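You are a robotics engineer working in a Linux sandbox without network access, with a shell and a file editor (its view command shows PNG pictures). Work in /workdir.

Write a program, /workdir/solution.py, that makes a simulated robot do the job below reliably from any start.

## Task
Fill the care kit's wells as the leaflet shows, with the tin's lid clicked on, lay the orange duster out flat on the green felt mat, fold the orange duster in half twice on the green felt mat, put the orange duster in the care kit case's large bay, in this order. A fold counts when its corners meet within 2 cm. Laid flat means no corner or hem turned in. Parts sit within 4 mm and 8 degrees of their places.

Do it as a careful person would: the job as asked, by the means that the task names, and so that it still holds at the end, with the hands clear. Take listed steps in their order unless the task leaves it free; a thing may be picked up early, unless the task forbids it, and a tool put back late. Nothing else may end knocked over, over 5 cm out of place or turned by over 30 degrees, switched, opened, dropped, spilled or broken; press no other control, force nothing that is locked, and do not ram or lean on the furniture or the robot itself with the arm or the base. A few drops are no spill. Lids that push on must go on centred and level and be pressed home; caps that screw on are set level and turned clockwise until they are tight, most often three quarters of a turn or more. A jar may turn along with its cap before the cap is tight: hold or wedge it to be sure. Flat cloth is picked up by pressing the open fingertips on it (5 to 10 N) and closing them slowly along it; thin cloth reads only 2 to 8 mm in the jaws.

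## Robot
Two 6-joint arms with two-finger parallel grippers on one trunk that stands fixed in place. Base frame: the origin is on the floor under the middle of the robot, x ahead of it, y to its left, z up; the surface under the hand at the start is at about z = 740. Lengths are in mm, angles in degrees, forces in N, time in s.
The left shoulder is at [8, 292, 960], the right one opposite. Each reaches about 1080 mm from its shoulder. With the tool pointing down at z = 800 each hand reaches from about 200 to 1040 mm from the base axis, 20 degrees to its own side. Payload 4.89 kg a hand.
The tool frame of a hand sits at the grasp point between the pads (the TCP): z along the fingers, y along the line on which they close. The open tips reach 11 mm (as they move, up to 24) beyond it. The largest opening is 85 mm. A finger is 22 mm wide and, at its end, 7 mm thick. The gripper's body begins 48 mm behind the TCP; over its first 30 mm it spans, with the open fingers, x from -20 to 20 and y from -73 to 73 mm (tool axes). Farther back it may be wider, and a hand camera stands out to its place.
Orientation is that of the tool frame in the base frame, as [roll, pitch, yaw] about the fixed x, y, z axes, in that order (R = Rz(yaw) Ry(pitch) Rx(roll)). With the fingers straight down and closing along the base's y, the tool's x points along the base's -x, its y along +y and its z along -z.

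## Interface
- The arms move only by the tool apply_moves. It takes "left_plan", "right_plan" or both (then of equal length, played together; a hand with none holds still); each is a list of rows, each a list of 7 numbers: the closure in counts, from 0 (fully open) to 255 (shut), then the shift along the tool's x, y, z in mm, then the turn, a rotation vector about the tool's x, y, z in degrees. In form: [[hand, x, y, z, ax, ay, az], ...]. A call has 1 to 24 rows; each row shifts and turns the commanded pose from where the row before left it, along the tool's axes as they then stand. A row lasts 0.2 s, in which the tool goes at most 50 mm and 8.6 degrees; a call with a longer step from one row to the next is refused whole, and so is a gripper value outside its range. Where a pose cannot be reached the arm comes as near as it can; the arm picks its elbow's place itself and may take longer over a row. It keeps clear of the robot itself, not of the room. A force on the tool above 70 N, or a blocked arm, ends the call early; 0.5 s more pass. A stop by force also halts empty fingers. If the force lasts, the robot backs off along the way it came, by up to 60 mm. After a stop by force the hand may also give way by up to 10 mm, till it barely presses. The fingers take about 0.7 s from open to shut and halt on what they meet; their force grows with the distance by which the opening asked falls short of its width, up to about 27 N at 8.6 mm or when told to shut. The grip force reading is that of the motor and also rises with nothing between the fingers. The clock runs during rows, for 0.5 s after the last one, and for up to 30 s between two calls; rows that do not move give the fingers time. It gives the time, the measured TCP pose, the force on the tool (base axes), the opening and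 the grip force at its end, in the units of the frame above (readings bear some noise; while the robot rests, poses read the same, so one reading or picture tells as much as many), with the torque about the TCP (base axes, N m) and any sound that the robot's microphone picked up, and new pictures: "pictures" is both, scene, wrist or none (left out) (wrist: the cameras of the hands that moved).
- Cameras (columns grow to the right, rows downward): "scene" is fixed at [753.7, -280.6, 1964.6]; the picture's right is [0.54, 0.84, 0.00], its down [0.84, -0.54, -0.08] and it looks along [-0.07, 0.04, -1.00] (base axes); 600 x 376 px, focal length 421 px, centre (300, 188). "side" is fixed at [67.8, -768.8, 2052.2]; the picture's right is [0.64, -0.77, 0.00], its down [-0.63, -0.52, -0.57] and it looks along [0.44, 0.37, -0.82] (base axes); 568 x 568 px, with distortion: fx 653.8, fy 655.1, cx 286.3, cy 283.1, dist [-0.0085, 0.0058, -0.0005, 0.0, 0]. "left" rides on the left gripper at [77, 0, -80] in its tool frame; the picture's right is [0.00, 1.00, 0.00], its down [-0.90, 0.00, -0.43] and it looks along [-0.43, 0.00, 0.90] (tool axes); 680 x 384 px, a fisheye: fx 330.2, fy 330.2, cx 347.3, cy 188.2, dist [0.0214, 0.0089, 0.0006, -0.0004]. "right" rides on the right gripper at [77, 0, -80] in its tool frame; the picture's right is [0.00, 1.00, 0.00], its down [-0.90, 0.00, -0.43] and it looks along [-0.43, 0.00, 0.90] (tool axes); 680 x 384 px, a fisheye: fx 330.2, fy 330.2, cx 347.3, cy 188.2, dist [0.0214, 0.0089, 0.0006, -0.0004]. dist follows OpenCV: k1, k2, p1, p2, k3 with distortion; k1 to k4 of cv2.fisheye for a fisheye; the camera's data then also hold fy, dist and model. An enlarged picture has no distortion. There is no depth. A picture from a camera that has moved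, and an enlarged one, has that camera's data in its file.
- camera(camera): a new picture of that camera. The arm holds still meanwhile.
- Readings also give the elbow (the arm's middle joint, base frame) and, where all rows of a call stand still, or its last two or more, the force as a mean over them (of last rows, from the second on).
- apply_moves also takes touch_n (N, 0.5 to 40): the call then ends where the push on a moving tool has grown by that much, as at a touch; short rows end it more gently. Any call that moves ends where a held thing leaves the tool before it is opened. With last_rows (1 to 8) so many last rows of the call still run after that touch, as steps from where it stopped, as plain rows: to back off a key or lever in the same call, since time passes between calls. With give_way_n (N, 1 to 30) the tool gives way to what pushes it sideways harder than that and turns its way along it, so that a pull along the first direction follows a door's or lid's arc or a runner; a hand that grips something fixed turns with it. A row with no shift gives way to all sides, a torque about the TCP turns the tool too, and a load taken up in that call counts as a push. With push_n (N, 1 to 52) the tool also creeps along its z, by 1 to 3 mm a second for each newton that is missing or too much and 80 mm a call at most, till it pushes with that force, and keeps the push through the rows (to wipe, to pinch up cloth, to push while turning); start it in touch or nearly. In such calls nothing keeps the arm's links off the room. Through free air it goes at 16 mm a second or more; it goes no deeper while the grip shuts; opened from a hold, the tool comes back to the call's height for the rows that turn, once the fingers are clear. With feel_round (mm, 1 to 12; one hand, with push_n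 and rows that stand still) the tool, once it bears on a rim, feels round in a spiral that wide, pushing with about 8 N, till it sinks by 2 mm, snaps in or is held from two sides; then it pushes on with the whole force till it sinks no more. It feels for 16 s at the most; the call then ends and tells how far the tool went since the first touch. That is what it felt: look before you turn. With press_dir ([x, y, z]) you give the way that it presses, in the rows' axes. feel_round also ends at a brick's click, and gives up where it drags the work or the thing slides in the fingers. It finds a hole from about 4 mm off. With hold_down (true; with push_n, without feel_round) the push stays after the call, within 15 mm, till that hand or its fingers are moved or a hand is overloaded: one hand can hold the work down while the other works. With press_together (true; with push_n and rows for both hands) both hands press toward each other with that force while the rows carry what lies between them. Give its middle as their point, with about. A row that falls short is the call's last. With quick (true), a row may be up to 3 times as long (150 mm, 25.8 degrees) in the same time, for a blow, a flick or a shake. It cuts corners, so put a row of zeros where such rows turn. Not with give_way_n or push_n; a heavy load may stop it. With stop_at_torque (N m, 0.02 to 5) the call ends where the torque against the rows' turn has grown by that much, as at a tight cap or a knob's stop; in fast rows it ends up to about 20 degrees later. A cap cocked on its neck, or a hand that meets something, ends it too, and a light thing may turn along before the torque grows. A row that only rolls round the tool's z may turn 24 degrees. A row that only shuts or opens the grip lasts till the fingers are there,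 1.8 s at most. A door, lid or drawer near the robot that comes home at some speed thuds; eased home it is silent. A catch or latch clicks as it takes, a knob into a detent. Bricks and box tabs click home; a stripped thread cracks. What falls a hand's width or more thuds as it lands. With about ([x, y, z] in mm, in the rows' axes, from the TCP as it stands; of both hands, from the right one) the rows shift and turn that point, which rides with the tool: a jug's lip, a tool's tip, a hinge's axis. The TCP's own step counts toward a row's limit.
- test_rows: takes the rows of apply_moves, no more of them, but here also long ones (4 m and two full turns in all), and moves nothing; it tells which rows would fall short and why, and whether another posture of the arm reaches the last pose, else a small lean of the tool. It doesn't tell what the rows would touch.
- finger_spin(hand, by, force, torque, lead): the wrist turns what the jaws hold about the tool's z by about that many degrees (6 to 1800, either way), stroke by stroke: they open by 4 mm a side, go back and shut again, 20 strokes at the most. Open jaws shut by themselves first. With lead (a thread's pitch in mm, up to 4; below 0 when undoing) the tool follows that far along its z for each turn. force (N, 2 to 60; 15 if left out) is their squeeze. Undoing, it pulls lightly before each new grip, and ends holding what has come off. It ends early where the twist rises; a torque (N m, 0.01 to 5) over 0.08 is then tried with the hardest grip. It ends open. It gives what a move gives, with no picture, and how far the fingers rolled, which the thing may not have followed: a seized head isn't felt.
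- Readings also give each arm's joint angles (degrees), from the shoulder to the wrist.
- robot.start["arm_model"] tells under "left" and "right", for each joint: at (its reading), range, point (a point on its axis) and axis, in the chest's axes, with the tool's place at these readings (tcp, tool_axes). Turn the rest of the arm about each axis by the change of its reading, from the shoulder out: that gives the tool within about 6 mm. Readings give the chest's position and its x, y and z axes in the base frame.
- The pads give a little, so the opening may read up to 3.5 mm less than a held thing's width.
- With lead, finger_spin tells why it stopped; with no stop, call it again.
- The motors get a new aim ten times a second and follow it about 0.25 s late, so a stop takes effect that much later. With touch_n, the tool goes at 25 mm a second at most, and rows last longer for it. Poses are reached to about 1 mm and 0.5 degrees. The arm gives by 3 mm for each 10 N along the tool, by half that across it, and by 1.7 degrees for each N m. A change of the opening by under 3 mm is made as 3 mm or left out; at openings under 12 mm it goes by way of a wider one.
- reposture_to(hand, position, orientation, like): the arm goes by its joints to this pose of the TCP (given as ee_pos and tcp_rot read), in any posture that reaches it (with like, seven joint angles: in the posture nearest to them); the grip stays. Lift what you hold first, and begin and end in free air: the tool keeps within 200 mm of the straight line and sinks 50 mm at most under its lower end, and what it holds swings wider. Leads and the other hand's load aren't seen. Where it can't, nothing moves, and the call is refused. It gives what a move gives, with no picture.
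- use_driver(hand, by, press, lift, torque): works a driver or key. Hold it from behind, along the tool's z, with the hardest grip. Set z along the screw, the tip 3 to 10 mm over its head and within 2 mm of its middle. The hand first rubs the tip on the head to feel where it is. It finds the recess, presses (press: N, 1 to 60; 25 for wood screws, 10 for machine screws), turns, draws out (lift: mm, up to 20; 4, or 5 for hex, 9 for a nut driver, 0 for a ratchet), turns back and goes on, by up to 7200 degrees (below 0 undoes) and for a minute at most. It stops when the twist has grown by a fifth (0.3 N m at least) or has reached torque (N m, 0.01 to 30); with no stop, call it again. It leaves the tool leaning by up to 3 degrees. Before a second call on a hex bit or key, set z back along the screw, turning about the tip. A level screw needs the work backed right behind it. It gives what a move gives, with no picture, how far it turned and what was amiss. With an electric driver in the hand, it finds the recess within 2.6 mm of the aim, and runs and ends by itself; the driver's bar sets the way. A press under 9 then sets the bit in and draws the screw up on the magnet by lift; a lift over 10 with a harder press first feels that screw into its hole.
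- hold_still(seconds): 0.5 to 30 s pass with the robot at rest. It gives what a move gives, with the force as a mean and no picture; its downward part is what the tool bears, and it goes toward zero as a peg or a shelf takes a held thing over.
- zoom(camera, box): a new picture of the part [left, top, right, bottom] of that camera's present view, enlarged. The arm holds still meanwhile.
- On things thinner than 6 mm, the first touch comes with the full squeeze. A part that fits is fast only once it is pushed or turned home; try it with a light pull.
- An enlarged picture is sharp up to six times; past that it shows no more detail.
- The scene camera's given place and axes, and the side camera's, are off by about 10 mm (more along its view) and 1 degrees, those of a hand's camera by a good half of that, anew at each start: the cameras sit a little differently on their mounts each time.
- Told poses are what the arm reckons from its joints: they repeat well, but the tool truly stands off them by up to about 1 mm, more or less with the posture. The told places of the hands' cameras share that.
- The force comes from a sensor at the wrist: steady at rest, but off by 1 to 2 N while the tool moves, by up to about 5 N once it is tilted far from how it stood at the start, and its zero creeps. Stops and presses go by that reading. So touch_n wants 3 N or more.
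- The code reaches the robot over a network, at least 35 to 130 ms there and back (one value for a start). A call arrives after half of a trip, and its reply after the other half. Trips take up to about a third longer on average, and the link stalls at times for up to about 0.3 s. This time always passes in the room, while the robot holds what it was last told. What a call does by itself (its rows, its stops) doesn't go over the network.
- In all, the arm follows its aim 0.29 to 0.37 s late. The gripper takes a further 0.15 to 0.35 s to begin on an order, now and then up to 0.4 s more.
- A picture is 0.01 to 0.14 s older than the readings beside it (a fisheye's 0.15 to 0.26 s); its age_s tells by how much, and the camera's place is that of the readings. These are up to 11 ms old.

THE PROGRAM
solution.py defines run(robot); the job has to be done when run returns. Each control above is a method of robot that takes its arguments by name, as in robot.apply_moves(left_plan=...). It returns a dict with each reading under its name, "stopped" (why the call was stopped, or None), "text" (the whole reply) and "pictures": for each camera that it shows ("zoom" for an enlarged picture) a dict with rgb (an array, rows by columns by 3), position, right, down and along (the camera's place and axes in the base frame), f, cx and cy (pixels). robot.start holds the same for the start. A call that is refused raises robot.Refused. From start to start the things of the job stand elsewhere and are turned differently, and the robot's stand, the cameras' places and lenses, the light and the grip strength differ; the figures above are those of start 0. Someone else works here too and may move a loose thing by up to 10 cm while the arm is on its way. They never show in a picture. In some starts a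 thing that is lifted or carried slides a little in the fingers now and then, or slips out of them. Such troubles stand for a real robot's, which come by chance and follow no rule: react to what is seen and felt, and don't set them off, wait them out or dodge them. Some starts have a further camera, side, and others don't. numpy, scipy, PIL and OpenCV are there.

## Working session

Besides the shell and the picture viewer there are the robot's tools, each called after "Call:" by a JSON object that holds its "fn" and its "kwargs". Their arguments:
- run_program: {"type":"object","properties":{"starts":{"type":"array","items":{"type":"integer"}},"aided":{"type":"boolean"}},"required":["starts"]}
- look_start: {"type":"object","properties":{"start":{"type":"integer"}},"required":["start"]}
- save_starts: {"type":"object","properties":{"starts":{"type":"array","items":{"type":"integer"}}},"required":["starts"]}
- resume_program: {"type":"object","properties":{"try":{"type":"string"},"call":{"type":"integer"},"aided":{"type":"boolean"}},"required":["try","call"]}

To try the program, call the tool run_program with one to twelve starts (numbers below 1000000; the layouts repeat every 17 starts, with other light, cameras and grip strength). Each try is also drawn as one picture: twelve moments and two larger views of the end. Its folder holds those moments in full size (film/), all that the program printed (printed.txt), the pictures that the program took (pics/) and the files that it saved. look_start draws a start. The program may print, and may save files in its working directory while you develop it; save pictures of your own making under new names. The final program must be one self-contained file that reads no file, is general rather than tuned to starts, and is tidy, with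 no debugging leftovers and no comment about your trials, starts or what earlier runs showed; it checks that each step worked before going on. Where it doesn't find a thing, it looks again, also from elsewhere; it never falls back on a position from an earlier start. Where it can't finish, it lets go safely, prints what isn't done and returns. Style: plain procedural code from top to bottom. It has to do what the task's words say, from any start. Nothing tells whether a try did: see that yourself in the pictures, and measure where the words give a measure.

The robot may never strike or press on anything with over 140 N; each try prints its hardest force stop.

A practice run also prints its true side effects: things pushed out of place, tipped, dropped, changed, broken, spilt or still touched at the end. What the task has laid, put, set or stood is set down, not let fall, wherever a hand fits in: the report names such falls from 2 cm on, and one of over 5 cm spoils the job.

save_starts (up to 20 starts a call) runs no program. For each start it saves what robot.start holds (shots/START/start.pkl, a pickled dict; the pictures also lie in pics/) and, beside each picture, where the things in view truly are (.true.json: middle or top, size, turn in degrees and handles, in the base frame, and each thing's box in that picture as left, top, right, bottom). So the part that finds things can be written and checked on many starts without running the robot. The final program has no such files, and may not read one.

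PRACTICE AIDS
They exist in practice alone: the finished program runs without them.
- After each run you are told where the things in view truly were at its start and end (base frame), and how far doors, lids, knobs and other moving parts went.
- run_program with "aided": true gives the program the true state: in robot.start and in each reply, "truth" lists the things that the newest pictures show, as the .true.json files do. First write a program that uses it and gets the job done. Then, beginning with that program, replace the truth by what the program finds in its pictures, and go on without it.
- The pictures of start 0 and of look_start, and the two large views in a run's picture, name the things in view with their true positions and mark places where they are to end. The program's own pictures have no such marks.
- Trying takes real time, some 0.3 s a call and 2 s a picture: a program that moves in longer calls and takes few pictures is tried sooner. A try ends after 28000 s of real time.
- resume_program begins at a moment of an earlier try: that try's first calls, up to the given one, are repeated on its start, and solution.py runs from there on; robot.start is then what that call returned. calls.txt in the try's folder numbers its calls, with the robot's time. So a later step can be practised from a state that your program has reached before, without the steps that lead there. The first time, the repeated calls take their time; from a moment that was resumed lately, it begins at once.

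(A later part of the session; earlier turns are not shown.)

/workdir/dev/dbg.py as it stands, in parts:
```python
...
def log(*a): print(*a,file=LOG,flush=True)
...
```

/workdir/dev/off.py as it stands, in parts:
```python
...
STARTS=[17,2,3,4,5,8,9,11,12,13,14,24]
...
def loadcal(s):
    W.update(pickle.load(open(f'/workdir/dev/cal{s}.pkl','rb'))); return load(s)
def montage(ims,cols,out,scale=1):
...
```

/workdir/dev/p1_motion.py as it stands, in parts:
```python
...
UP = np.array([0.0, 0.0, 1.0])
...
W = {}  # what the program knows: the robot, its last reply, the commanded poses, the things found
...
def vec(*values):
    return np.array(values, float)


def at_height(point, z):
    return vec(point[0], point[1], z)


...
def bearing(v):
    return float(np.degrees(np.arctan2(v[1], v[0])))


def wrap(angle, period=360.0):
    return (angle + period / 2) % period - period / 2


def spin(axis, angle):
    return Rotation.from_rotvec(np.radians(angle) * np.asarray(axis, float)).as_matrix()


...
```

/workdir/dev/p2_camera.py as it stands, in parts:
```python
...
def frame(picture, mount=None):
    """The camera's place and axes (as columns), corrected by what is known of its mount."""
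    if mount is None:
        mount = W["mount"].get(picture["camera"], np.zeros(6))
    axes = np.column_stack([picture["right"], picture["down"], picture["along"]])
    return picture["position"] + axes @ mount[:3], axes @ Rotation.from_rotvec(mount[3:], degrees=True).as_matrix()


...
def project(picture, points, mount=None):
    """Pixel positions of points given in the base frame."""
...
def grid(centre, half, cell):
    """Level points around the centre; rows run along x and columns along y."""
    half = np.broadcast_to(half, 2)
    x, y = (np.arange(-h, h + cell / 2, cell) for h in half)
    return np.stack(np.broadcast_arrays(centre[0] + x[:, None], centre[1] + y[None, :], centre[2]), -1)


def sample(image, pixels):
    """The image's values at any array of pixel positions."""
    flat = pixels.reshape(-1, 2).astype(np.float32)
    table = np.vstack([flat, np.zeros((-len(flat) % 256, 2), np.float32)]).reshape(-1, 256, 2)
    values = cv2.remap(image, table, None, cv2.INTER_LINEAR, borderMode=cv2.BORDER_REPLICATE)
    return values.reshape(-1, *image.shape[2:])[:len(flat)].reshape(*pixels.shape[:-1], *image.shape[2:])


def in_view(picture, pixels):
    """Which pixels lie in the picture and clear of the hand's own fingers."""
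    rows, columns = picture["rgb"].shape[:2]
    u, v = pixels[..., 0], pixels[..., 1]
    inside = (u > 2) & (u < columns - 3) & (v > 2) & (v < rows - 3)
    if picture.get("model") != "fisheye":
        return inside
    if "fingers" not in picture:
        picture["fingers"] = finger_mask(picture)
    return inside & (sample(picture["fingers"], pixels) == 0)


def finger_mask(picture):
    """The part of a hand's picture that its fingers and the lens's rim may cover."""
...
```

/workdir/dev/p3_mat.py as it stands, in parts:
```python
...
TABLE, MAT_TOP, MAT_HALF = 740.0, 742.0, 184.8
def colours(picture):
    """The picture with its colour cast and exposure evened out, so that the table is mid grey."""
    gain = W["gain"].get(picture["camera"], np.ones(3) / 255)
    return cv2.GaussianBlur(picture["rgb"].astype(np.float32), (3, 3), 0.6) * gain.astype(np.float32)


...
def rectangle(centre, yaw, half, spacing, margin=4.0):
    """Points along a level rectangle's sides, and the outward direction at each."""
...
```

View /workdir/pics/a.png

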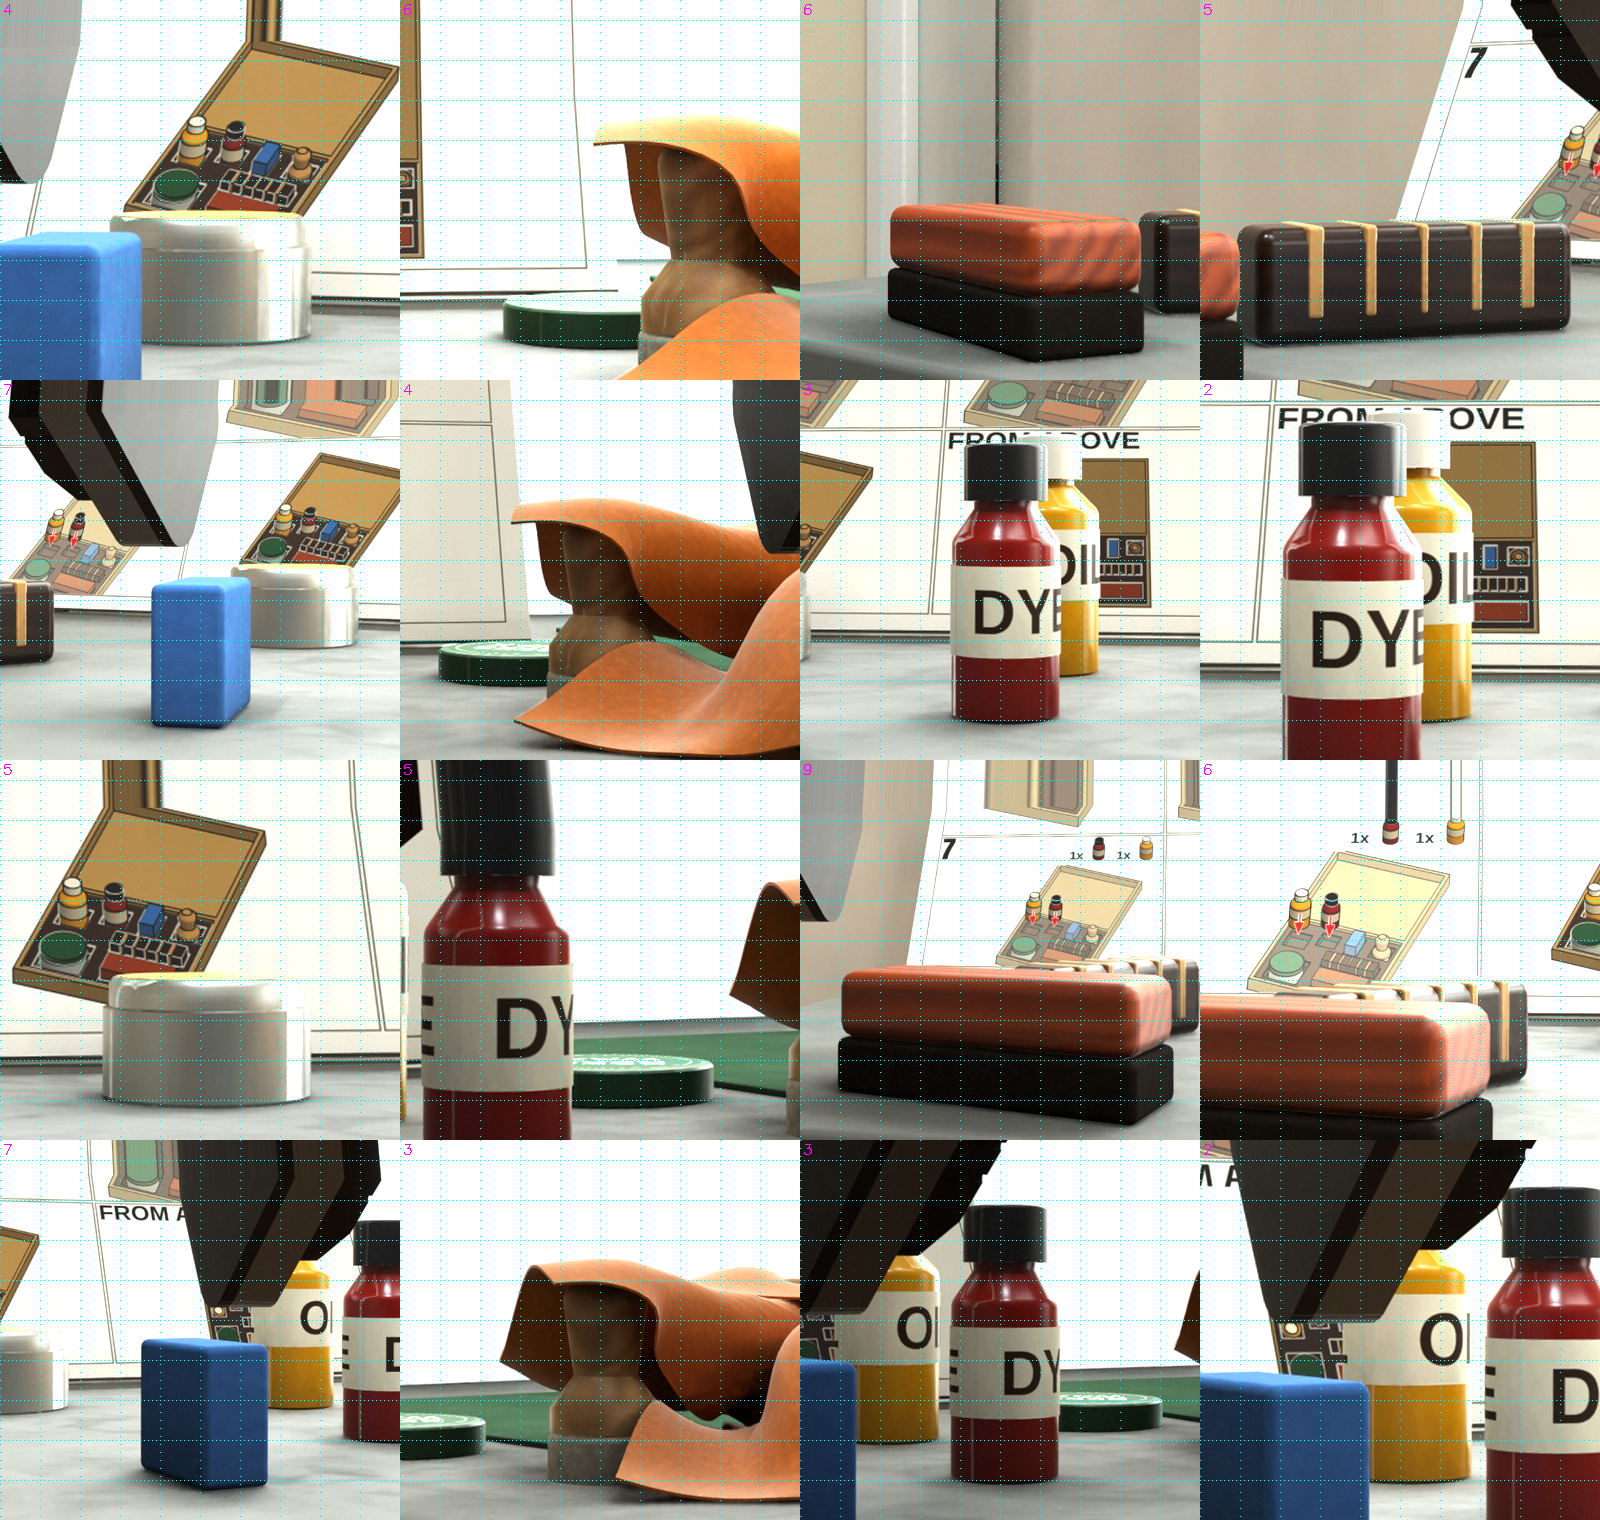

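```bash
cd /workdir; cat > dev/p4_parts.py <<'E'


# ---------------------------------------------------------------- the parts' looks

# Each shape is a stack of layers: colour, bottom, top, half length at the bottom and at the top, half width.
# A layer without a width is round.
SHAPES = {
    "tin": [("steel", 0, 23, 26, 26), ("steel", 23, 30, 24.5, 24.5), ("wax", 30, 30, 23.3, 23.3)],
    "lid": [("lid side", 0, 9, 26.2, 26.2), ("lid", 9, 9, 26, 26), ("lid print", 9, 9, 21.5, 21.5)],
    "brush": [("bristles", 0, 15.5, 40, 40, 15.5), ("rosewood", 16, 30, 40, 39.5, 15.3)],
    "slicker": [("ebony", 1, 27, 42, 42, 11)],
    "eraser": [("blue", 0, 33.5, 19, 19, 9)],
    "dauber": [("wool", 0, 12, 14.3, 14.3), ("beech", 12, 20, 13.3, 13), ("beech", 20, 26, 13, 9),
               ("beech", 26, 49, 8.5, 9.5)],
    "dye": [("red", 0, 16, 13.5, 13.5), ("label", 16, 38, 13.7, 13.7), ("red", 38, 46, 13.5, 13.5),
            ("red", 46, 54, 13.5, 8), ("black cap", 55, 68, 10.3, 10.2)],
    "oil": [("amber", 0, 19, 16, 16), ("label", 19, 43, 16.2, 16.2), ("amber", 43, 53, 16, 16),
            ("amber", 53, 61, 16, 8.5), ("white cap", 62.5, 76, 10.5, 10.4)],
}


def tints(rgb):
    """Redness, yellowness and lightness of evened-out colours."""
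    total = rgb.sum(-1) + 0.15
    return np.stack([(rgb[..., 0] - rgb[..., 1]) / total, (rgb[..., 1] - rgb[..., 2]) / total, np.log(total / 1.65)], -1)


def skeleton(name):
    """For each layer of a shape, points round its bottom and top, in the part's own axes."""
    turn = np.radians(np.arange(7.5, 360, 15))
    ring = np.column_stack([np.cos(turn), np.sin(turn)])
    layers = []
    for _, bottom, top, low, high, *width in SHAPES[name]:
        cuts = [np.sign(ring) * (half - 3, width[0] - 3) + 3 * ring if width else half * ring for half in (low, high)]
        layers.append(np.column_stack([np.vstack(cuts), np.repeat((bottom, top), len(ring))]))
    return np.array(layers)


def paint(picture, points, corner, size, scale):
    """Draws a shape's layers, far ones first, into a window of the picture: 0 is none, 1 the first."""
    canvas = np.zeros(size, np.uint8)
    pixels = np.int32(((project(picture, points) - corner + 0.5) * scale - 0.5) * 16)
    rises = (frame(picture)[0] - points.mean((0, 1))) @ (points[-1].mean(0) - points[0].mean(0)) >= 0
    for layer in range(len(points))[::1 if rises else -1]:
        cv2.fillConvexPoly(canvas, cv2.convexHull(pixels[layer]), layer + 1, shift=4)
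    return canvas
E
cat >> dev/off.py <<'E'
FULL=dict(tin='beeswax tin',lid='beeswax tin lid',brush='buffing brush',slicker='edge slicker',eraser='suede eraser',dauber='wool dauber',dye='leather dye bottle',oil='leather oil bottle')
def tpose(T,n):
    t=T[FULL[n]]; return vec(*t['centre'][:2],t['foot_top_z'][0]), t['yaw']+(90 if n=='eraser' else 0)
E
cat > /tmp/c4.py <<'E'
exec(open('/workdir/dev/off.py').read())
C={}; ims=[]
for s in STARTS:
    D,T,S=loadcal(s)
    for n in SHAPES:
        c,yaw=tpose(T,n); pts=skeleton(n)@spin(UP,yaw).T+c
        if (s,n) in ((24,'dauber'),(4,'lid')): continue
        for p in D:
            if p['tag'] not in (FULL[n],'parts'): continue
            L=paint(p,pts,np.zeros(2),(384,680),1); t=tints(colours(p)); in_view(p,np.zeros((1,2)))
            for i,l in enumerate(SHAPES[n]):
                m=cv2.erode(((L==i+1)&(p['fingers']==0)).astype(np.uint8),np.ones((3,3)))>0
                v=t[m]; C.setdefault(l[0],[]).append(v[np.random.permutation(len(v))[:150]])
            if p['tag']!='parts' and s in (17,8,11,13):
                q=np.int32(project(p,c+UP*20)); k=np.array([q[0]-65,max(q[1]-65,0)])
                L=paint(p,pts,k,(390,390),3)[:]; im=cv2.resize(p['rgb'][k[1]:k[1]+130,k[0]:k[0]+130],None,fx=3,fy=3)
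                e=(L!=np.roll(L,1,0))|(L!=np.roll(L,1,1)); im[e]=(255,0,255); ims.append(im)
    m=W['mat']
    for p in D:
        t=tints(colours(p))
        for n,pts in (('table',rectangle(m,0,(200,200),8)[0]),('mat',grid(m+(50,-60,0),90,15).reshape(-1,3)),('duster',grid(np.array(T['orange duster']['centre']),35,7).reshape(-1,3))):
            px=project(p,pts); C.setdefault(n,[]).append(sample(t,px)[in_view(p,px)])
for k,v in C.items():
    v=np.vstack(v); print(f'{k:10s}',len(v),*[np.percentile(v[:,i],[3,16,50,84,97]) for i in range(3)])
montage(ims,8,'a.png',0.55)
pickle.dump(C,open('/tmp/C.pkl','wb'))
E
python3 /tmp/c4.py
```

```text
steel      9604 [-0.03  0.    0.01  0.04  0.12] [-0.01  0.    0.02  0.05  0.08] [-0.9  -0.74 -0.49 -0.03  0.37]
wax        7056 [0.   0.02 0.05 0.08 0.1 ] [0.06 0.12 0.17 0.2  0.22] [0.03 0.2  0.32 0.42 0.49]
lid side   1172 [-0.16 -0.13 -0.07 -0.02 -0.  ] [0.01 0.03 0.07 0.11 0.14] [-1.6  -1.29 -0.95 -0.62 -0.36]
lid        5325 [-0.17 -0.15 -0.13 -0.1  -0.05] [0.04 0.07 0.09 0.11 0.13] [-0.68 -0.5  -0.31 -0.16  0.02]
lid print  6509 [-0.19 -0.16 -0.11 -0.05 -0.03] [0.02 0.04 0.08 0.11 0.14] [-0.52 -0.36 -0.11  0.23  0.43]
bristles   4377 [-0.    0.01  0.03  0.08  0.13] [-0.    0.01  0.02  0.04  0.05] [-2.1  -1.94 -1.54 -1.11 -0.56]
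rosewood   7200 [0.14 0.19 0.23 0.28 0.31] [0.03 0.05 0.07 0.09 0.1 ] [-0.99 -0.48 -0.2   0.01  0.13]
ebony      7200 [0.02 0.04 0.07 0.1  0.12] [-0.01  0.01  0.04  0.08  0.1 ] [-1.54 -1.15 -0.7  -0.08  0.19]
blue       7200 [-0.12 -0.12 -0.11 -0.07  0.22] [-0.18 -0.17 -0.15 -0.11  0.17] [-0.98 -0.65 -0.01  0.16  0.23]
wool       2889 [0.01 0.02 0.03 0.06 0.17] [0.01 0.02 0.04 0.06 0.19] [-0.91 -0.65 -0.37 -0.03  0.12]
beech      11545 [0.04 0.07 0.11 0.14 0.2 ] [0.06 0.09 0.11 0.13 0.19] [-0.68 -0.4  -0.05  0.25  0.43]
red        10082 [0.06 0.15 0.32 0.44 0.49] [-0.    0.01  0.02  0.03  0.04] [-1.27 -1.03 -0.83 -0.47 -0.09]
label      10946 [0.01 0.02 0.03 0.05 0.1 ] [0.01 0.02 0.04 0.06 0.12] [-0.66 -0.37 -0.1   0.16  0.4 ]
black cap  7037 [-0.    0.    0.01  0.03  0.13] [-0.02 -0.02 -0.01  0.    0.02] [-1.45 -1.16 -0.52 -0.22 -0.08]
amber      14394 [0.03 0.07 0.13 0.16 0.18] [0.04 0.11 0.21 0.28 0.31] [-0.77 -0.54 -0.19  0.12  0.38]
white cap  6772 [-0.01 -0.    0.01  0.02  0.04] [-0.02 -0.02 -0.01  0.02  0.06] [0.01 0.26 0.56 0.67 0.75]
table      26798 [-0.01 -0.    0.    0.05  0.23] [-0.01 -0.   -0.    0.07  0.17] [-0.61 -0.13  0.08  0.26  0.41]
mat        27663 [-0.12 -0.12 -0.11 -0.1  -0.09] [0.07 0.07 0.08 0.08 0.09] [-0.5  -0.4  -0.28 -0.14 -0.03]
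duster     20526 [0.07 0.15 0.21 0.25 0.29] [0.06 0.1  0.15 0.18 0.19] [-1.26 -0.56 -0.06  0.15  0.34]
```

View /workdir/pics/a.png

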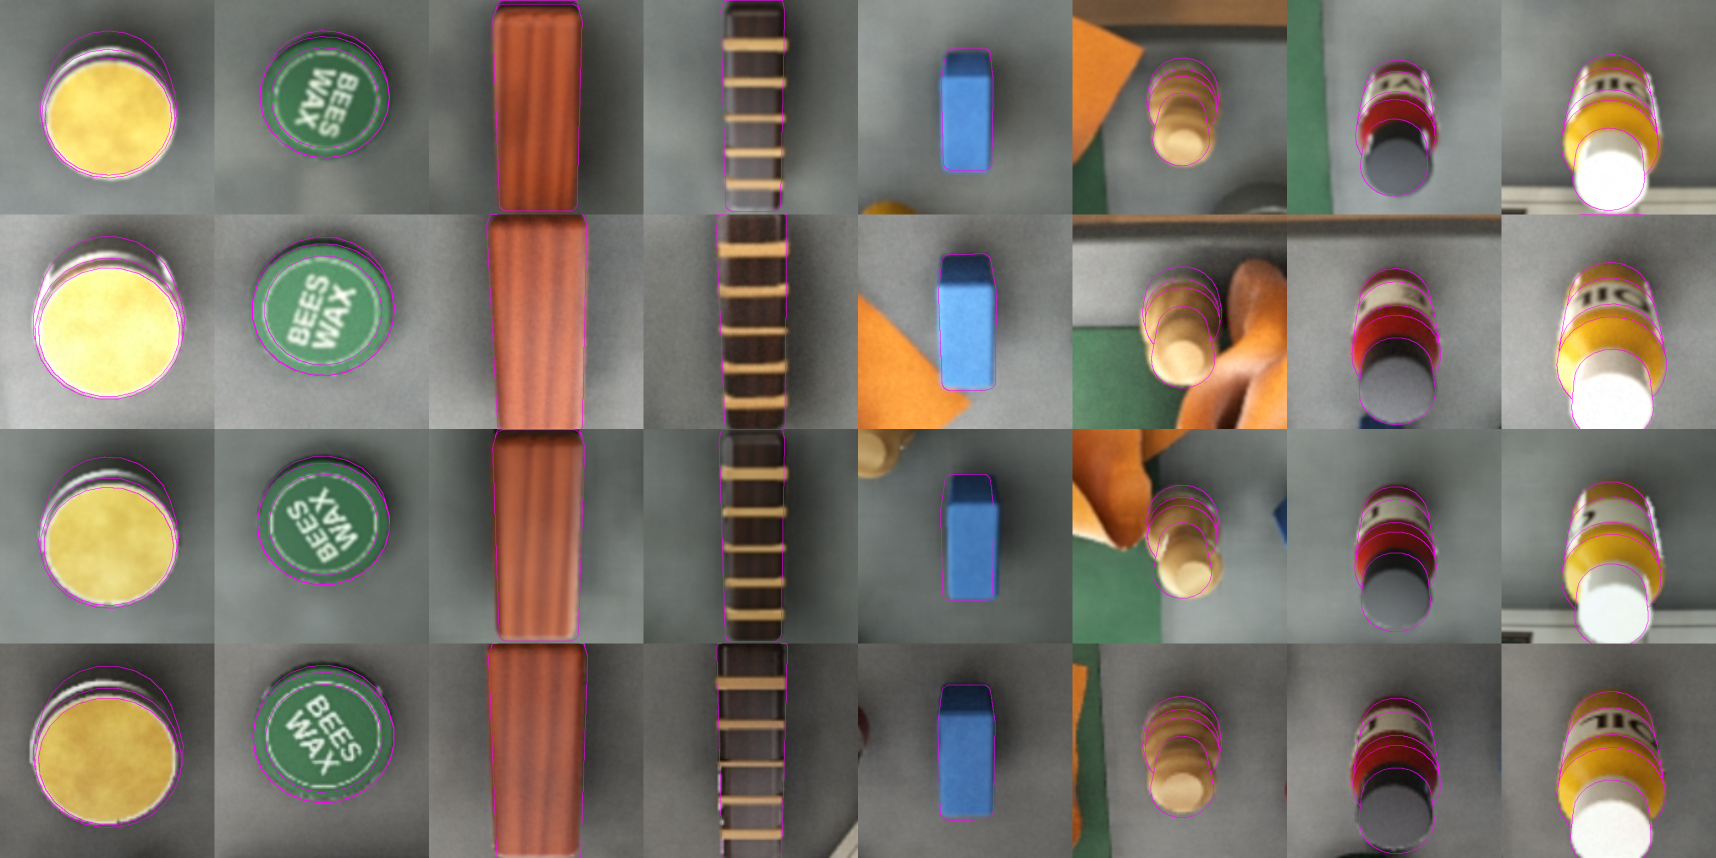

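```bash
cd /workdir; cat > dev/p4_parts.py <<'E'


# ---------------------------------------------------------------- seeing the parts

# Redness, yellowness and lightness of each colour, and how much each of them varies.
PALETTE = {
    "table": (0, 0, 0, 0.012, 0.012, 0.35), "mat": (-0.11, 0.08, -0.3, 0.015, 0.012, 0.2),
    "duster": (0.21, 0.15, -0.1, 0.045, 0.03, 0.45), "floor": (0.14, 0.09, -0.4, 0.03, 0.02, 0.4),
    "foam": (0.07, 0.02, -0.95, 0.03, 0.015, 0.4), "pine": (0.08, 0.13, 0.35, 0.03, 0.03, 0.25),
    "steel": (0.01, 0.015, -0.3, 0.02, 0.02, 0.5), "wax": (0.05, 0.17, 0.3, 0.03, 0.045, 0.17),
    "shade": (-0.08, 0.06, -1.0, 0.05, 0.035, 0.35), "green": (-0.13, 0.09, -0.3, 0.03, 0.022, 0.25),
    "print": (-0.05, 0.04, 0.15, 0.03, 0.02, 0.25), "bristles": (0.02, 0.015, -1.65, 0.03, 0.02, 0.4),
    "rosewood": (0.235, 0.07, -0.25, 0.05, 0.018, 0.35), "ebony": (0.045, 0.01, -1.0, 0.025, 0.015, 0.4),
    "blue": (-0.11, -0.15, -0.2, 0.03, 0.035, 0.45), "wool": (0.025, 0.04, -0.35, 0.02, 0.02, 0.35),
    "beech": (0.1, 0.11, -0.05, 0.03, 0.022, 0.35), "red": (0.35, 0.02, -0.8, 0.11, 0.02, 0.3),
    "label": (0.025, 0.04, -0.1, 0.02, 0.02, 0.35), "black": (0.01, -0.01, -0.75, 0.015, 0.015, 0.5),
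    "amber": (0.13, 0.24, -0.15, 0.035, 0.05, 0.35), "white": (0.005, -0.005, 0.55, 0.015, 0.02, 0.18),
}
SURROUNDINGS = ("table", "mat", "duster", "floor")

# Each shape is a stack of layers: colour, bottom, top, half length at the bottom and at the top, and
# for those that are not round also half width and place along the length.
SHAPES = {
    "tin": [("steel", 0, 23, 26, 26), ("steel", 23, 30, 24.5, 24.5), ("wax", 30, 30, 23.3, 23.3)],
    "lid": [("shade", 0, 9, 26.2, 26.2), ("green", 9, 9, 26, 26), ("print", 9, 9, 21.2, 21.2),
            ("green", 9, 9, 19.6, 19.6), ("print", 9, 9, 14, 14)],
    "brush": [("bristles", 0, 15.5, 40, 40, 15.5, 0), ("rosewood", 16, 30, 40, 39.5, 15.3, 0)],
    "slicker": [("ebony", 1, 27, 42, 42, 11, 0)] + [("beech", 27, 28, 1.7, 1.7, 11.2, 14 * k) for k in range(-2, 3)],
    "eraser": [("blue", 0, 33.5, 19, 19, 9, 0)],
    "dauber": [("wool", 0, 12, 14.3, 14.3), ("beech", 12, 20, 13.3, 13), ("beech", 20, 26, 13, 9),
               ("beech", 26, 49, 8.5, 9.5)],
    "dye": [("red", 0, 16, 13.5, 13.5), ("label", 16, 38, 13.7, 13.7), ("red", 38, 46, 13.5, 13.5),
            ("red", 46, 54, 13.5, 8), ("black", 55, 68, 10.3, 10.2)],
    "oil": [("amber", 0, 19, 16, 16), ("label", 19, 43, 16.2, 16.2), ("amber", 43, 53, 16, 16),
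            ("amber", 53, 61, 16, 8.5), ("white", 62.5, 76, 10.5, 10.4)],
}
HALLMARKS = {"tin": ("wax", 30, 20), "lid": ("print", 9, 16), "brush": ("rosewood", 26, 18), "slicker": ("ebony", 20, 14),
             "eraser": ("blue", 26, 10), "dauber": ("beech", 28, 10), "dye": ("red", 46, 12), "oil": ("amber", 52, 14)}


def likeness(picture, colour):
    """The probability density of each pixel's tint under a colour of the palette."""
    known = picture.setdefault("likeness", {})
    if not known:
        rgb = colours(picture)
        total = rgb.sum(-1) + 0.15
        known["tints"] = np.dstack([(rgb[..., 0] - rgb[..., 1]) / total, (rgb[..., 1] - rgb[..., 2]) / total,
                                    np.log(total / 1.65)])
    if colour not in known:
        mean, spread = np.float32(PALETTE[colour]).reshape(2, 3)
        distance = np.square((known["tints"] - mean) / spread).sum(-1)
        known[colour] = (1 + distance / 8) ** -5.5 / spread.prod()
    return known[colour]


def evidence(picture, colour):
    """For each pixel, from -1 to 1: how much more it looks like this colour than like the surroundings."""
    known = picture.setdefault("evidence", {})
    if colour not in known:
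        rival = 40 + sum(likeness(picture, name) for name in SURROUNDINGS if name != colour) / 3
        known[colour] = np.clip(np.log(likeness(picture, colour) / rival) / 3, -1, 1) * (fingers(picture) == 0)
    return known[colour]


def skeleton(name):
    """For each layer of a shape, points round its bottom and its top, in the part's own axes."""
    turn = np.radians(np.arange(7.5, 360, 15))
    ring = np.column_stack([np.cos(turn), np.sin(turn)])
    layers = []
    for _, bottom, top, low, high, *box in SHAPES[name]:
        cuts = [np.sign(ring) * (half - 1.5, box[0] - 1.5) + 1.5 * ring + (box[1], 0) if box else half * ring
                for half in (low, high)]
        layers.append(np.column_stack([np.vstack(cuts), np.repeat((bottom, top), len(ring))]))
    return np.array(layers)


def is_round(name):
    return len(SHAPES[name][0]) == 5


def window(picture, name, points):
    """What is needed to compare a part with the picture near these points, or None if they are out of view."""
    pixels = project(picture, points.reshape(-1, 3))
    if in_view(picture, pixels).mean() < 0.3:
        return None
    size = np.ptp(pixels, axis=0).max()
    scale = float(np.clip(200 / size, 1.5, 4))
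    corner = pixels.min(0) - 0.35 * size
    columns, rows = np.int32((np.ptp(pixels, axis=0) + 0.7 * size) * scale)
    zoom = np.array([[scale, 0, -scale * corner[0]], [0, scale, -scale * corner[1]]])
    maps = np.array([cv2.warpAffine(evidence(picture, layer[0]), zoom, (columns, rows)).ravel() for layer in SHAPES[name]])
    area = cv2.contourArea(cv2.convexHull(np.float32(pixels))) * scale ** 2
    return dict(picture=picture, corner=corner, scale=scale, shape=(rows, columns), maps=maps / area)


def agreement(view, points):
    """Paints a part's layers, far ones first, and sums the evidence that each finds for its colour."""
    canvas = np.zeros(view["shape"], np.uint8)
    pixels = np.int32((project(view["picture"], points) - view["corner"]) * view["scale"] * 16)
    rise = points[-1].mean(0) - points[0].mean(0)
    for layer in range(len(points))[::1 if (view["picture"]["position"] - points[-1].mean(0)) @ rise > -1 else -1]:
        cv2.fillConvexPoly(canvas, cv2.convexHull(pixels[layer]), layer + 1, shift=4)
    covered = np.flatnonzero(canvas)
    return view["maps"][canvas.ravel()[covered] - 1, covered].sum()


def fit_part(name, pictures, foot, axes, freedoms, first=4.0, last=0.2):
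    """Shifts and turns a part along the given freedoms till it agrees best with the pictures.

    A freedom is a shift in mm and a rotation vector in degrees. Returns the score, the foot and the axes."""
    bones = skeleton(name)
    views = [view for view in (window(p, name, foot + bones @ axes.T) for p in pictures) if view]
    if not views:
        return -1.0, foot, axes

    def score(place, turn):
        return np.mean([agreement(view, place + bones @ turn.T) for view in views])

    best, step = score(foot, axes), first
    while step >= last:
        before = best
        for freedom, way in itertools.product(np.array(freedoms, float), (step, -step)):
            place, turn = foot + way * freedom[:3], spin(freedom[3:], way) @ axes
            value = score(place, turn)
            if value > best:
                best, foot, axes = value, place, turn
        if best == before:
            step /= 2
    return best, foot, axes


def sliding(name):
    return [(1, 0, 0, 0, 0, 0), (0, 1, 0, 0, 0, 0)] + ([] if is_round(name) else [(0, 0, 0, 0, 0, 2)])


def on_mat(point, margin=0.0):
    return np.abs(point - W["mat"])[..., :2].max(-1) < MAT_HALF + margin


def grounded(point):
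    return at_height(point, MAT_TOP if on_mat(point) else TABLE)


def search_part(name, pictures, centre, half):
    """The best match for an upright part in a stretch of the table: score, foot and axes."""
    colour, height, radius = HALLMARKS[name]
    cells = grid(at_height(centre, TABLE + height), half, 3.0)
    votes, views = 0, 0.5
    for picture in pictures:
        pixels = project(picture, cells)
        seen = in_view(picture, pixels)
        votes, views = votes + seen * np.maximum(sample(evidence(picture, colour), pixels), 0), views + seen
    votes = cv2.GaussianBlur(votes / views, (0, 0), radius / 4)
    peaks = np.argwhere((votes == ndimage.maximum_filter(votes, 11)) & (votes > 0.3 * votes.max()))
    matches = [(-1.0, centre, np.eye(3))]
    for peak in sorted(map(tuple, peaks), key=lambda peak: -votes[peak])[:5]:
        tries = [fit_part(name, pictures, grounded(cells[peak]), spin(UP, yaw), sliding(name), 8, 4)
                 for yaw in ([0] if is_round(name) else range(0, 180, 45))]
        _, foot, axes = max(tries, key=lambda match: match[0])
        matches.append(fit_part(name, pictures, grounded(foot), axes, sliding(name), 4, 1))
    W['dbg']=sorted([(round(float(m[0]),2),m[1]) for m in matches],key=lambda m:-m[0])
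    return max(matches, key=lambda match: match[0])
E
python3 - <<'E'
import re
p='/workdir/dev/p2_camera.py'; s=open(p).read()
s=s.replace('''    if picture.get("model") != "fisheye":
        return inside
    if "fingers" not in picture:
        picture["fingers"] = finger_mask(picture)
    return inside & (sample(picture["fingers"], pixels) == 0)
''','''    return inside & (sample(fingers(picture), pixels) == 0)


def fingers(picture):
    if "fingers" not in picture:
        plain = picture.get("model") != "fisheye"
        picture["fingers"] = np.zeros(picture["rgb"].shape[:2], np.uint8) if plain else finger_mask(picture)
    return picture["fingers"]
''')
open(p,'w').write(s)
E
cat > /tmp/c5.py <<'E'
exec(open('/workdir/dev/off.py').read())
E={n:[] for n in SHAPES}
for s in STARTS:
    D,T,S=loadcal(s); P=[p for p in D if p['tag']=='parts']+[p for p in D if p['tag']=='cal' and p['camera']=='left'][2:3]; t0=time.time(); o=[]
    for n in SHAPES:
        c,yaw=tpose(T,n)
        sc,f,ax=search_part(n,P,W['mat']+(-70,260,0),(160,330))
        rival=[m[0] for m in W['dbg'] if np.linalg.norm(m[1]-c)>25][0]
        p=[p for p in D if p['tag']==FULL[n]]
        s2,f2,ax2=fit_part(n,p,f,ax,sliding(n),2)
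        R=p[0]['pose'][1]; e=R.T@(f2-c); ey=wrap(bearing(ax2[:,0])-yaw,180) if not is_round(n) else 0
        o.append(f"{n} {sc:.2f}/{rival:.2f} {np.linalg.norm((f-c)[:2]):.0f}")
        E[n].append([s2,e[0],e[1],ey])
    print(s,*o,round(time.time()-t0),sep=' | ')
for n,e in E.items(): print(n);print(np.array(e).T)
E
python3 /tmp/c5.py
```

```text
17 | tin 0.78/-1.00 1 | lid 0.34/-1.00 2 | brush 0.63/-1.00 1 | slicker 0.16/0.00 2 | eraser 0.78/-1.00 2 | dauber 0.67/-0.07 1 | dye 0.33/-1.00 1 | oil 0.40/-0.45 3 | 5
2 | tin 0.44/-1.00 2 | lid 0.23/-1.00 1 | brush 0.57/-1.00 0 | slicker 0.54/0.54 301 | eraser 0.82/-1.00 0 | dauber 0.48/-0.11 2 | dye 0.52/-1.00 2 | oil 0.35/-1.00 1 | 5Traceback (most recent call last):
  File "/tmp/c5.py", line 8, in <module>
    rival=[m[0] for m in W['dbg'] if np.linalg.norm(m[1]-c)>25][0]
          ~~~~~~~~~~~~~~~~~~~~~~~~~~~~~~~~~~~~~~~~~~~~~~~~~~~~~^^^
IndexError: list index out of range
```

```bash
cd /workdir; python3 - <<'E'
p='/workdir/dev/p4_parts.py'; s=open(p).read()
s=s.replace('''    area = cv2.contourArea(cv2.convexHull(np.float32(pixels))) * scale ** 2
    return dict(picture=picture, corner=corner, scale=scale, shape=(rows, columns), maps=maps / area)''','''    return dict(picture=picture, corner=corner, scale=scale, shape=(rows, columns), maps=maps)''')
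s=s.replace('''    return view["maps"][canvas.ravel()[covered] - 1, covered].sum()
''','''    layers = canvas.ravel()[covered] - 1
    sums = np.bincount(layers, view["maps"][layers, covered], len(points))
    roots = np.sqrt(np.bincount(layers, minlength=len(points)) + 1)
    return (sums / roots).sum() / roots.sum()
''')
open(p,'w').write(s)
E
sed -i 's/>25\]\[0\]/>25]+[-1];rival=rival[0]/' /tmp/c5.py; python3 /tmp/c5.py
```

```text
17 | tin 0.66/-1.00 1 | lid 0.25/-1.00 2 | brush 0.56/-1.00 2 | slicker 0.39/-0.32 2 | eraser 0.78/-1.00 3 | dauber 0.65/-0.07 1 | dye 0.34/-1.00 1 | oil 0.36/-0.40 4 | 6
2 | tin 0.37/-1.00 2 | lid 0.17/-1.00 1 | brush 0.50/-1.00 1 | slicker 0.62/0.62 311 | eraser 0.80/-1.00 0 | dauber 0.47/-0.11 2 | dye 0.51/-1.00 2 | oil 0.26/-1.00 1 | 5
3 | tin 0.65/-1.00 1 | lid 0.23/-0.50 1 | brush 0.62/-1.00 2 | slicker -0.15/-0.15 29 | eraser 0.60/-1.00 2 | dauber 0.69/-0.06 1 | dye 0.39/-1.00 1 | oil 0.28/-1.00 2 | 5
4 | tin 0.37/-1.00 1 | lid -0.42/-0.54 1 | brush 0.57/-1.00 1 | slicker 0.06/-0.18 1 | eraser 0.83/-1.00 1 | dauber 0.67/-0.36 1 | dye 0.53/-1.00 1 | oil 0.43/-0.25 1 | 6
5 | tin 0.35/-1.00 1 | lid 0.23/-0.57 0 | brush 0.61/-1.00 1 | slicker 0.29/0.00 2 | eraser 0.76/-1.00 1 | dauber 0.35/0.21 1 | dye 0.38/-1.00 1 | oil 0.37/-1.00 1 | 5
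8 | tin 0.38/-0.63 1 | lid 0.21/-0.53 1 | brush 0.52/-1.00 2 | slicker 0.13/-1.00 4 | eraser 0.72/-1.00 1 | dauber 0.01/0.01 251 | dye 0.48/-1.00 1 | oil 0.25/-0.35 2 | 5
9 | tin 0.59/-0.25 3 | lid 0.10/-0.42 2 | brush 0.66/-1.00 2 | slicker 0.16/-0.55 3 | eraser -0.98/-1.00 24 | dauber 0.67/0.01 0 | dye 0.35/-1.00 2 | oil 0.27/-0.34 2 | 5
11 | tin 0.55/-1.00 2 | lid 0.19/-0.48 1 | brush 0.56/-1.00 2 | slicker 0.12/-1.00 4 | eraser 0.67/-1.00 1 | dauber 0.16/-0.03 2 | dye 0.42/-0.66 2 | oil 0.30/-0.40 1 | 4
12 | tin 0.60/-1.00 2 | lid 0.22/-1.00 1 | brush 0.57/-1.00 1 | slicker 0.05/0.00 9 | eraser 0.85/-1.00 1 | dauber 0.57/-0.30 1 | dye 0.46/-1.00 1 | oil 0.43/-0.28 0 | 4
13 | tin 0.62/-1.00 1 | lid 0.18/-1.00 1 | brush 0.55/-1.00 2 | slicker 0.01/0.01 48 | eraser 0.79/-1.00 1 | dauber 0.58/-0.31 2 | dye 0.48/-1.00 1 | oil 0.34/-0.34 1 | 4
14 | tin 0.44/-1.00 2 | lid 0.24/-0.53 1 | brush 0.53/-1.00 1 | slicker 0.33/-0.38 1 | eraser 0.85/-1.00 1 | dauber 0.10/0.10 151 | dye 0.49/-1.00 2 | oil 0.31/-0.50 2 | 4
24 | tin 0.52/-1.00 3 | lid 0.15/-1.00 3 | brush 0.62/-1.00 3 | slicker 0.04/-0.60 17 | eraser 0.84/-1.00 2 | dauber -0.06/-0.06 217 | dye 0.49/-1.00 3 | oil 0.39/-0.39 4 | 5
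tin
[[ 0.73  0.52  0.65  0.58  0.47  0.54  0.49  0.63  0.65  0.72  0.63  0.63]
 [-1.26  0.53  0.24  0.03  0.51  0.64  0.95  1.01  0.2   0.96 -0.25 -0.67]
 [ 1.07  0.62  0.23  1.35  1.63  1.61 -0.84  1.37  0.35 -0.47  0.95 -0.43]
 [ 0.    0.    0.    0.    0.    0.    0.    0.    0.    0.    0.    0.  ]]
lid
[[ 0.41  0.26  0.39 -0.36  0.28  0.32  0.27  0.35  0.37  0.4   0.41  0.26]
 [-1.02  0.28 -0.26 -0.47  0.26 -0.36  0.95  0.5  -0.05  1.46 -0.25 -0.42]
 [ 0.82 -0.88 -0.27  1.35  0.63 -0.64 -1.09  0.12  0.35  0.03  0.2  -1.68]
 [ 0.    0.    0.    0.    0.    0.    0.    0.    0.    0.    0.    0.  ]]
brush
[[ 0.65  0.66  0.78  0.74  0.7   0.56  0.77  0.77  0.65  0.61  0.75  0.71]
 [-1.35 -0.21 -0.27  0.51  0.45 -0.18  0.28  0.52  0.39  1.61  0.49  0.57]
 [ 0.02  0.84 -0.49  0.38 -0.09  0.05 -0.34 -0.93  0.11 -0.64 -0.14 -1.38]
 [-0.5  -0.5   0.5  -0.5  -0.   -0.   -0.    0.   -0.5   0.    0.5   0.  ]]
slicker
[[  0.49  -1.     0.09   0.15   0.14   0.09   0.16   0.09   0.57  -0.48   0.29   0.1 ]
 [ -0.98  39.88 -28.65   1.67   0.76   1.64   0.38  -1.22   0.01 -19.88  -0.06 -15.27]
 [  1.45 308.6   -0.94   1.06   0.52   3.44   0.68   5.86  -1.46  37.36   0.51  -1.57]
 [ -1.   -50.     0.     1.     1.     4.     0.     3.     1.   -83.    -1.    -1.  ]]
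eraser
[[  0.92   0.92   0.93   0.9    0.76   0.8   -1.     0.9    0.92   0.87   0.84   0.89]
 [ -1.63   0.05   0.12  -0.03  -0.43  -0.59 -23.55  -0.28  -1.17   0.96  -1.52  -1.06]
 [ -0.28   0.54  -0.72   0.64   1.17  -0.22  24.09   2.19  -0.04   0.06   0.52  -0.83]
 [  0.    -0.5    0.     0.5   -1.     0.5  -67.     0.5   -1.     0.    -0.5    0.  ]]
dauber
[[   0.66    0.51    0.74    0.62    0.65   -1.      0.68    0.26    0.52    0.57   -1.      0.  ]
 [   0.49    1.28    1.24    0.53    0.76 -209.6     0.45    0.75    0.7     2.21  128.88 -128.25]
 [   1.32   -0.64   -0.52    0.85   -0.12  137.49   -0.83    0.38    0.85    0.04   79.22  167.37]
 [   0.      0.      0.      0.      0.      0.      0.      0.      0.      0.      0.      0.  ]]
dye
[[ 0.36  0.51  0.49  0.46  0.57  0.54  0.45  0.57  0.53  0.52  0.52  0.61]
 [-1.01  0.03 -0.76  0.03 -0.49  0.39  0.2   1.25  0.2   1.21 -0.75 -1.17]
 [ 1.32 -0.88 -0.28  0.35 -0.12 -0.14 -1.33  0.13  0.85 -0.47  0.7  -1.18]
 [ 0.    0.    0.    0.    0.    0.    0.    0.    0.    0.    0.    0.  ]]
oil
[[ 0.53  0.56  0.42  0.59  0.57  0.37  0.42  0.51  0.52  0.53  0.49  0.52]
 [-2.02 -0.47 -1.26  0.03 -1.24 -1.11 -0.55 -0.25 -1.04  0.21 -1.75 -1.42]
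 [ 0.82 -0.63  0.72  0.85  0.39 -0.4  -1.58  0.87  1.11  0.03  0.45 -1.43]
 [ 0.    0.    0.    0.    0.    0.    0.    0.    0.    0.    0.    0.  ]]
```

```bash
cd /workdir; cat > /tmp/c6.py <<'E'
exec(open('/workdir/dev/off.py').read())
ims=[]; V={'ebony':[],'band':[]}
for s in STARTS:
    D,T,S=loadcal(s); n='slicker'; c,yaw=tpose(T,n); pts=skeleton(n)@spin(UP,yaw).T+c
    for p in [p for p in D if p['tag']==FULL[n]]+[p for p in D if p['tag']=='parts'][2:]:
        q=np.int32(project(p,c+UP*20)); k=np.array([max(q[0]-70,0),max(q[1]-70,0)]); sl=np.s_[k[1]:k[1]+140,k[0]:k[0]+140]
        ims.append(np.hstack([colours(p)[sl],np.dstack([(evidence(p,'beech')[sl]+1)/2,(evidence(p,'ebony')[sl]+1)/2,0*evidence(p,'ebony')[sl]])]))
        L=paint(p,pts) if 0 else None
        t=p['likeness']['tints']
        for key,xs in (('ebony',[-35,-21,-7,7,21,35]),('band',[-28,-14,0,14,28])):
            P=np.array([(x,y,28) for x in xs for y in (-6,0,6)])@spin(UP,yaw).T+c
            V[key].append(sample(t,project(p,P)))
for k,v in V.items():
    v=np.vstack(v); print(k,*[np.percentile(v[:,i],[3,16,50,84,97]) for i in range(3)])
montage(ims,6,'a.png')
E
python3 /tmp/c6.py
```

```text
ebony [0.02 0.02 0.05 0.08 0.11] [-0.01 -0.01  0.01  0.03  0.04] [-1.09 -0.99 -0.55 -0.1   0.06]
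band [0.04 0.06 0.08 0.09 0.1 ] [0.04 0.05 0.08 0.1  0.11] [-0.27 -0.04  0.14  0.29  0.37]
```

View /workdir/pics/a.png

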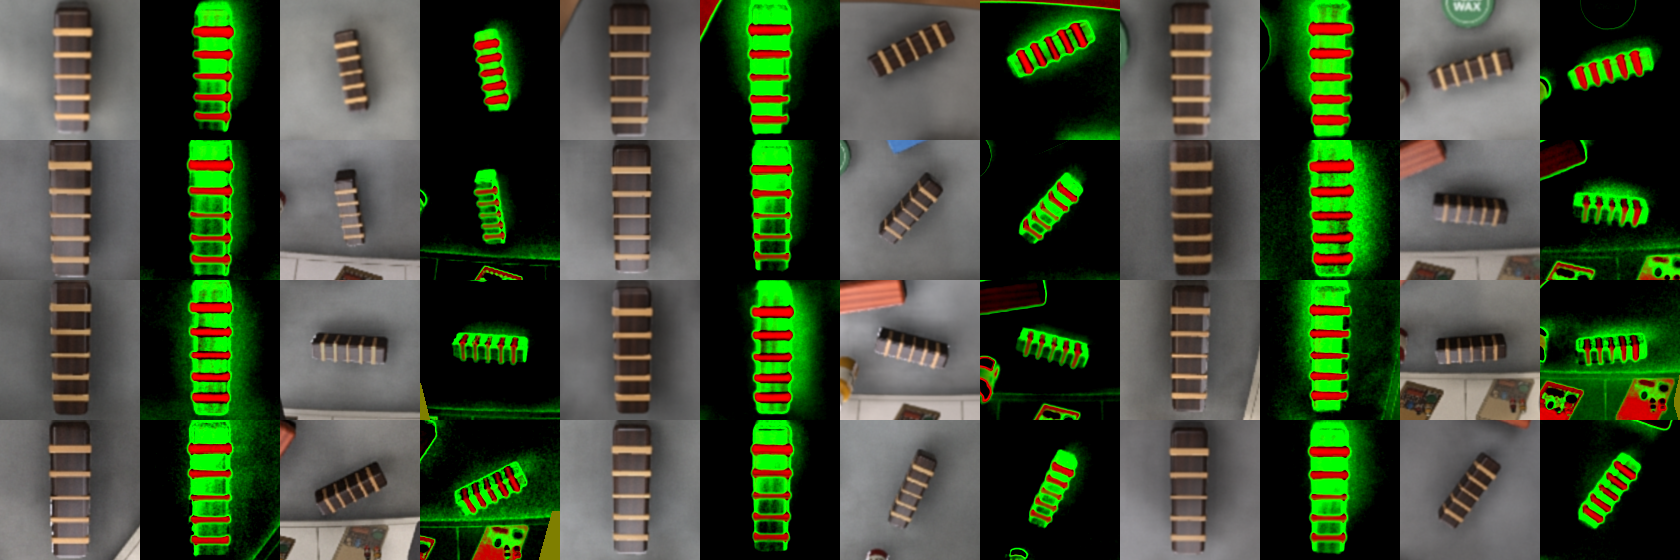

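```bash
cd /workdir; cat > /tmp/c7.py <<'E'
exec(open('/workdir/dev/off.py').read())
prof=[]
for s in STARTS:
    D,T,S=loadcal(s); n='slicker'; c,yaw=tpose(T,n)
    p=[p for p in D if p['tag']==FULL[n]][0]
    xs=np.arange(-50,50,0.25)
    P=np.array([(x,0,28) for x in xs])@spin(UP,yaw).T+c
    v=sample(colours(p)[...,0].copy(),project(p,P))
    from scipy.signal import find_peaks
    k=find_peaks(v,prominence=0.2)[0]; print(xs[k])
E
python3 /tmp/c7.py
```

```text
[-26.5  -13.     0.75  15.    29.  ]
[-29.25 -15.    -0.75  12.75  27.5 ]
[-27.25 -13.5    0.75  14.75  28.75]
[-29.   -14.75  -0.75  13.25  27.75  39.  ]
[-27.   -13.75   0.25  14.75  28.25]
[-27.5  -13.5    0.75  15.    28.25]
[-28.   -14.5   -0.25  13.75  28.  ]
[-27.25 -13.25   1.    15.    29.5 ]
[-27.25 -14.     0.25  14.    28.25]
[-27.   -13.5    0.75  14.75  28.5   40.  ]
[-29.   -14.25  -0.25  13.75  27.5 ]
[-26.   -12.75   1.5   15.5   29.5 ]
```

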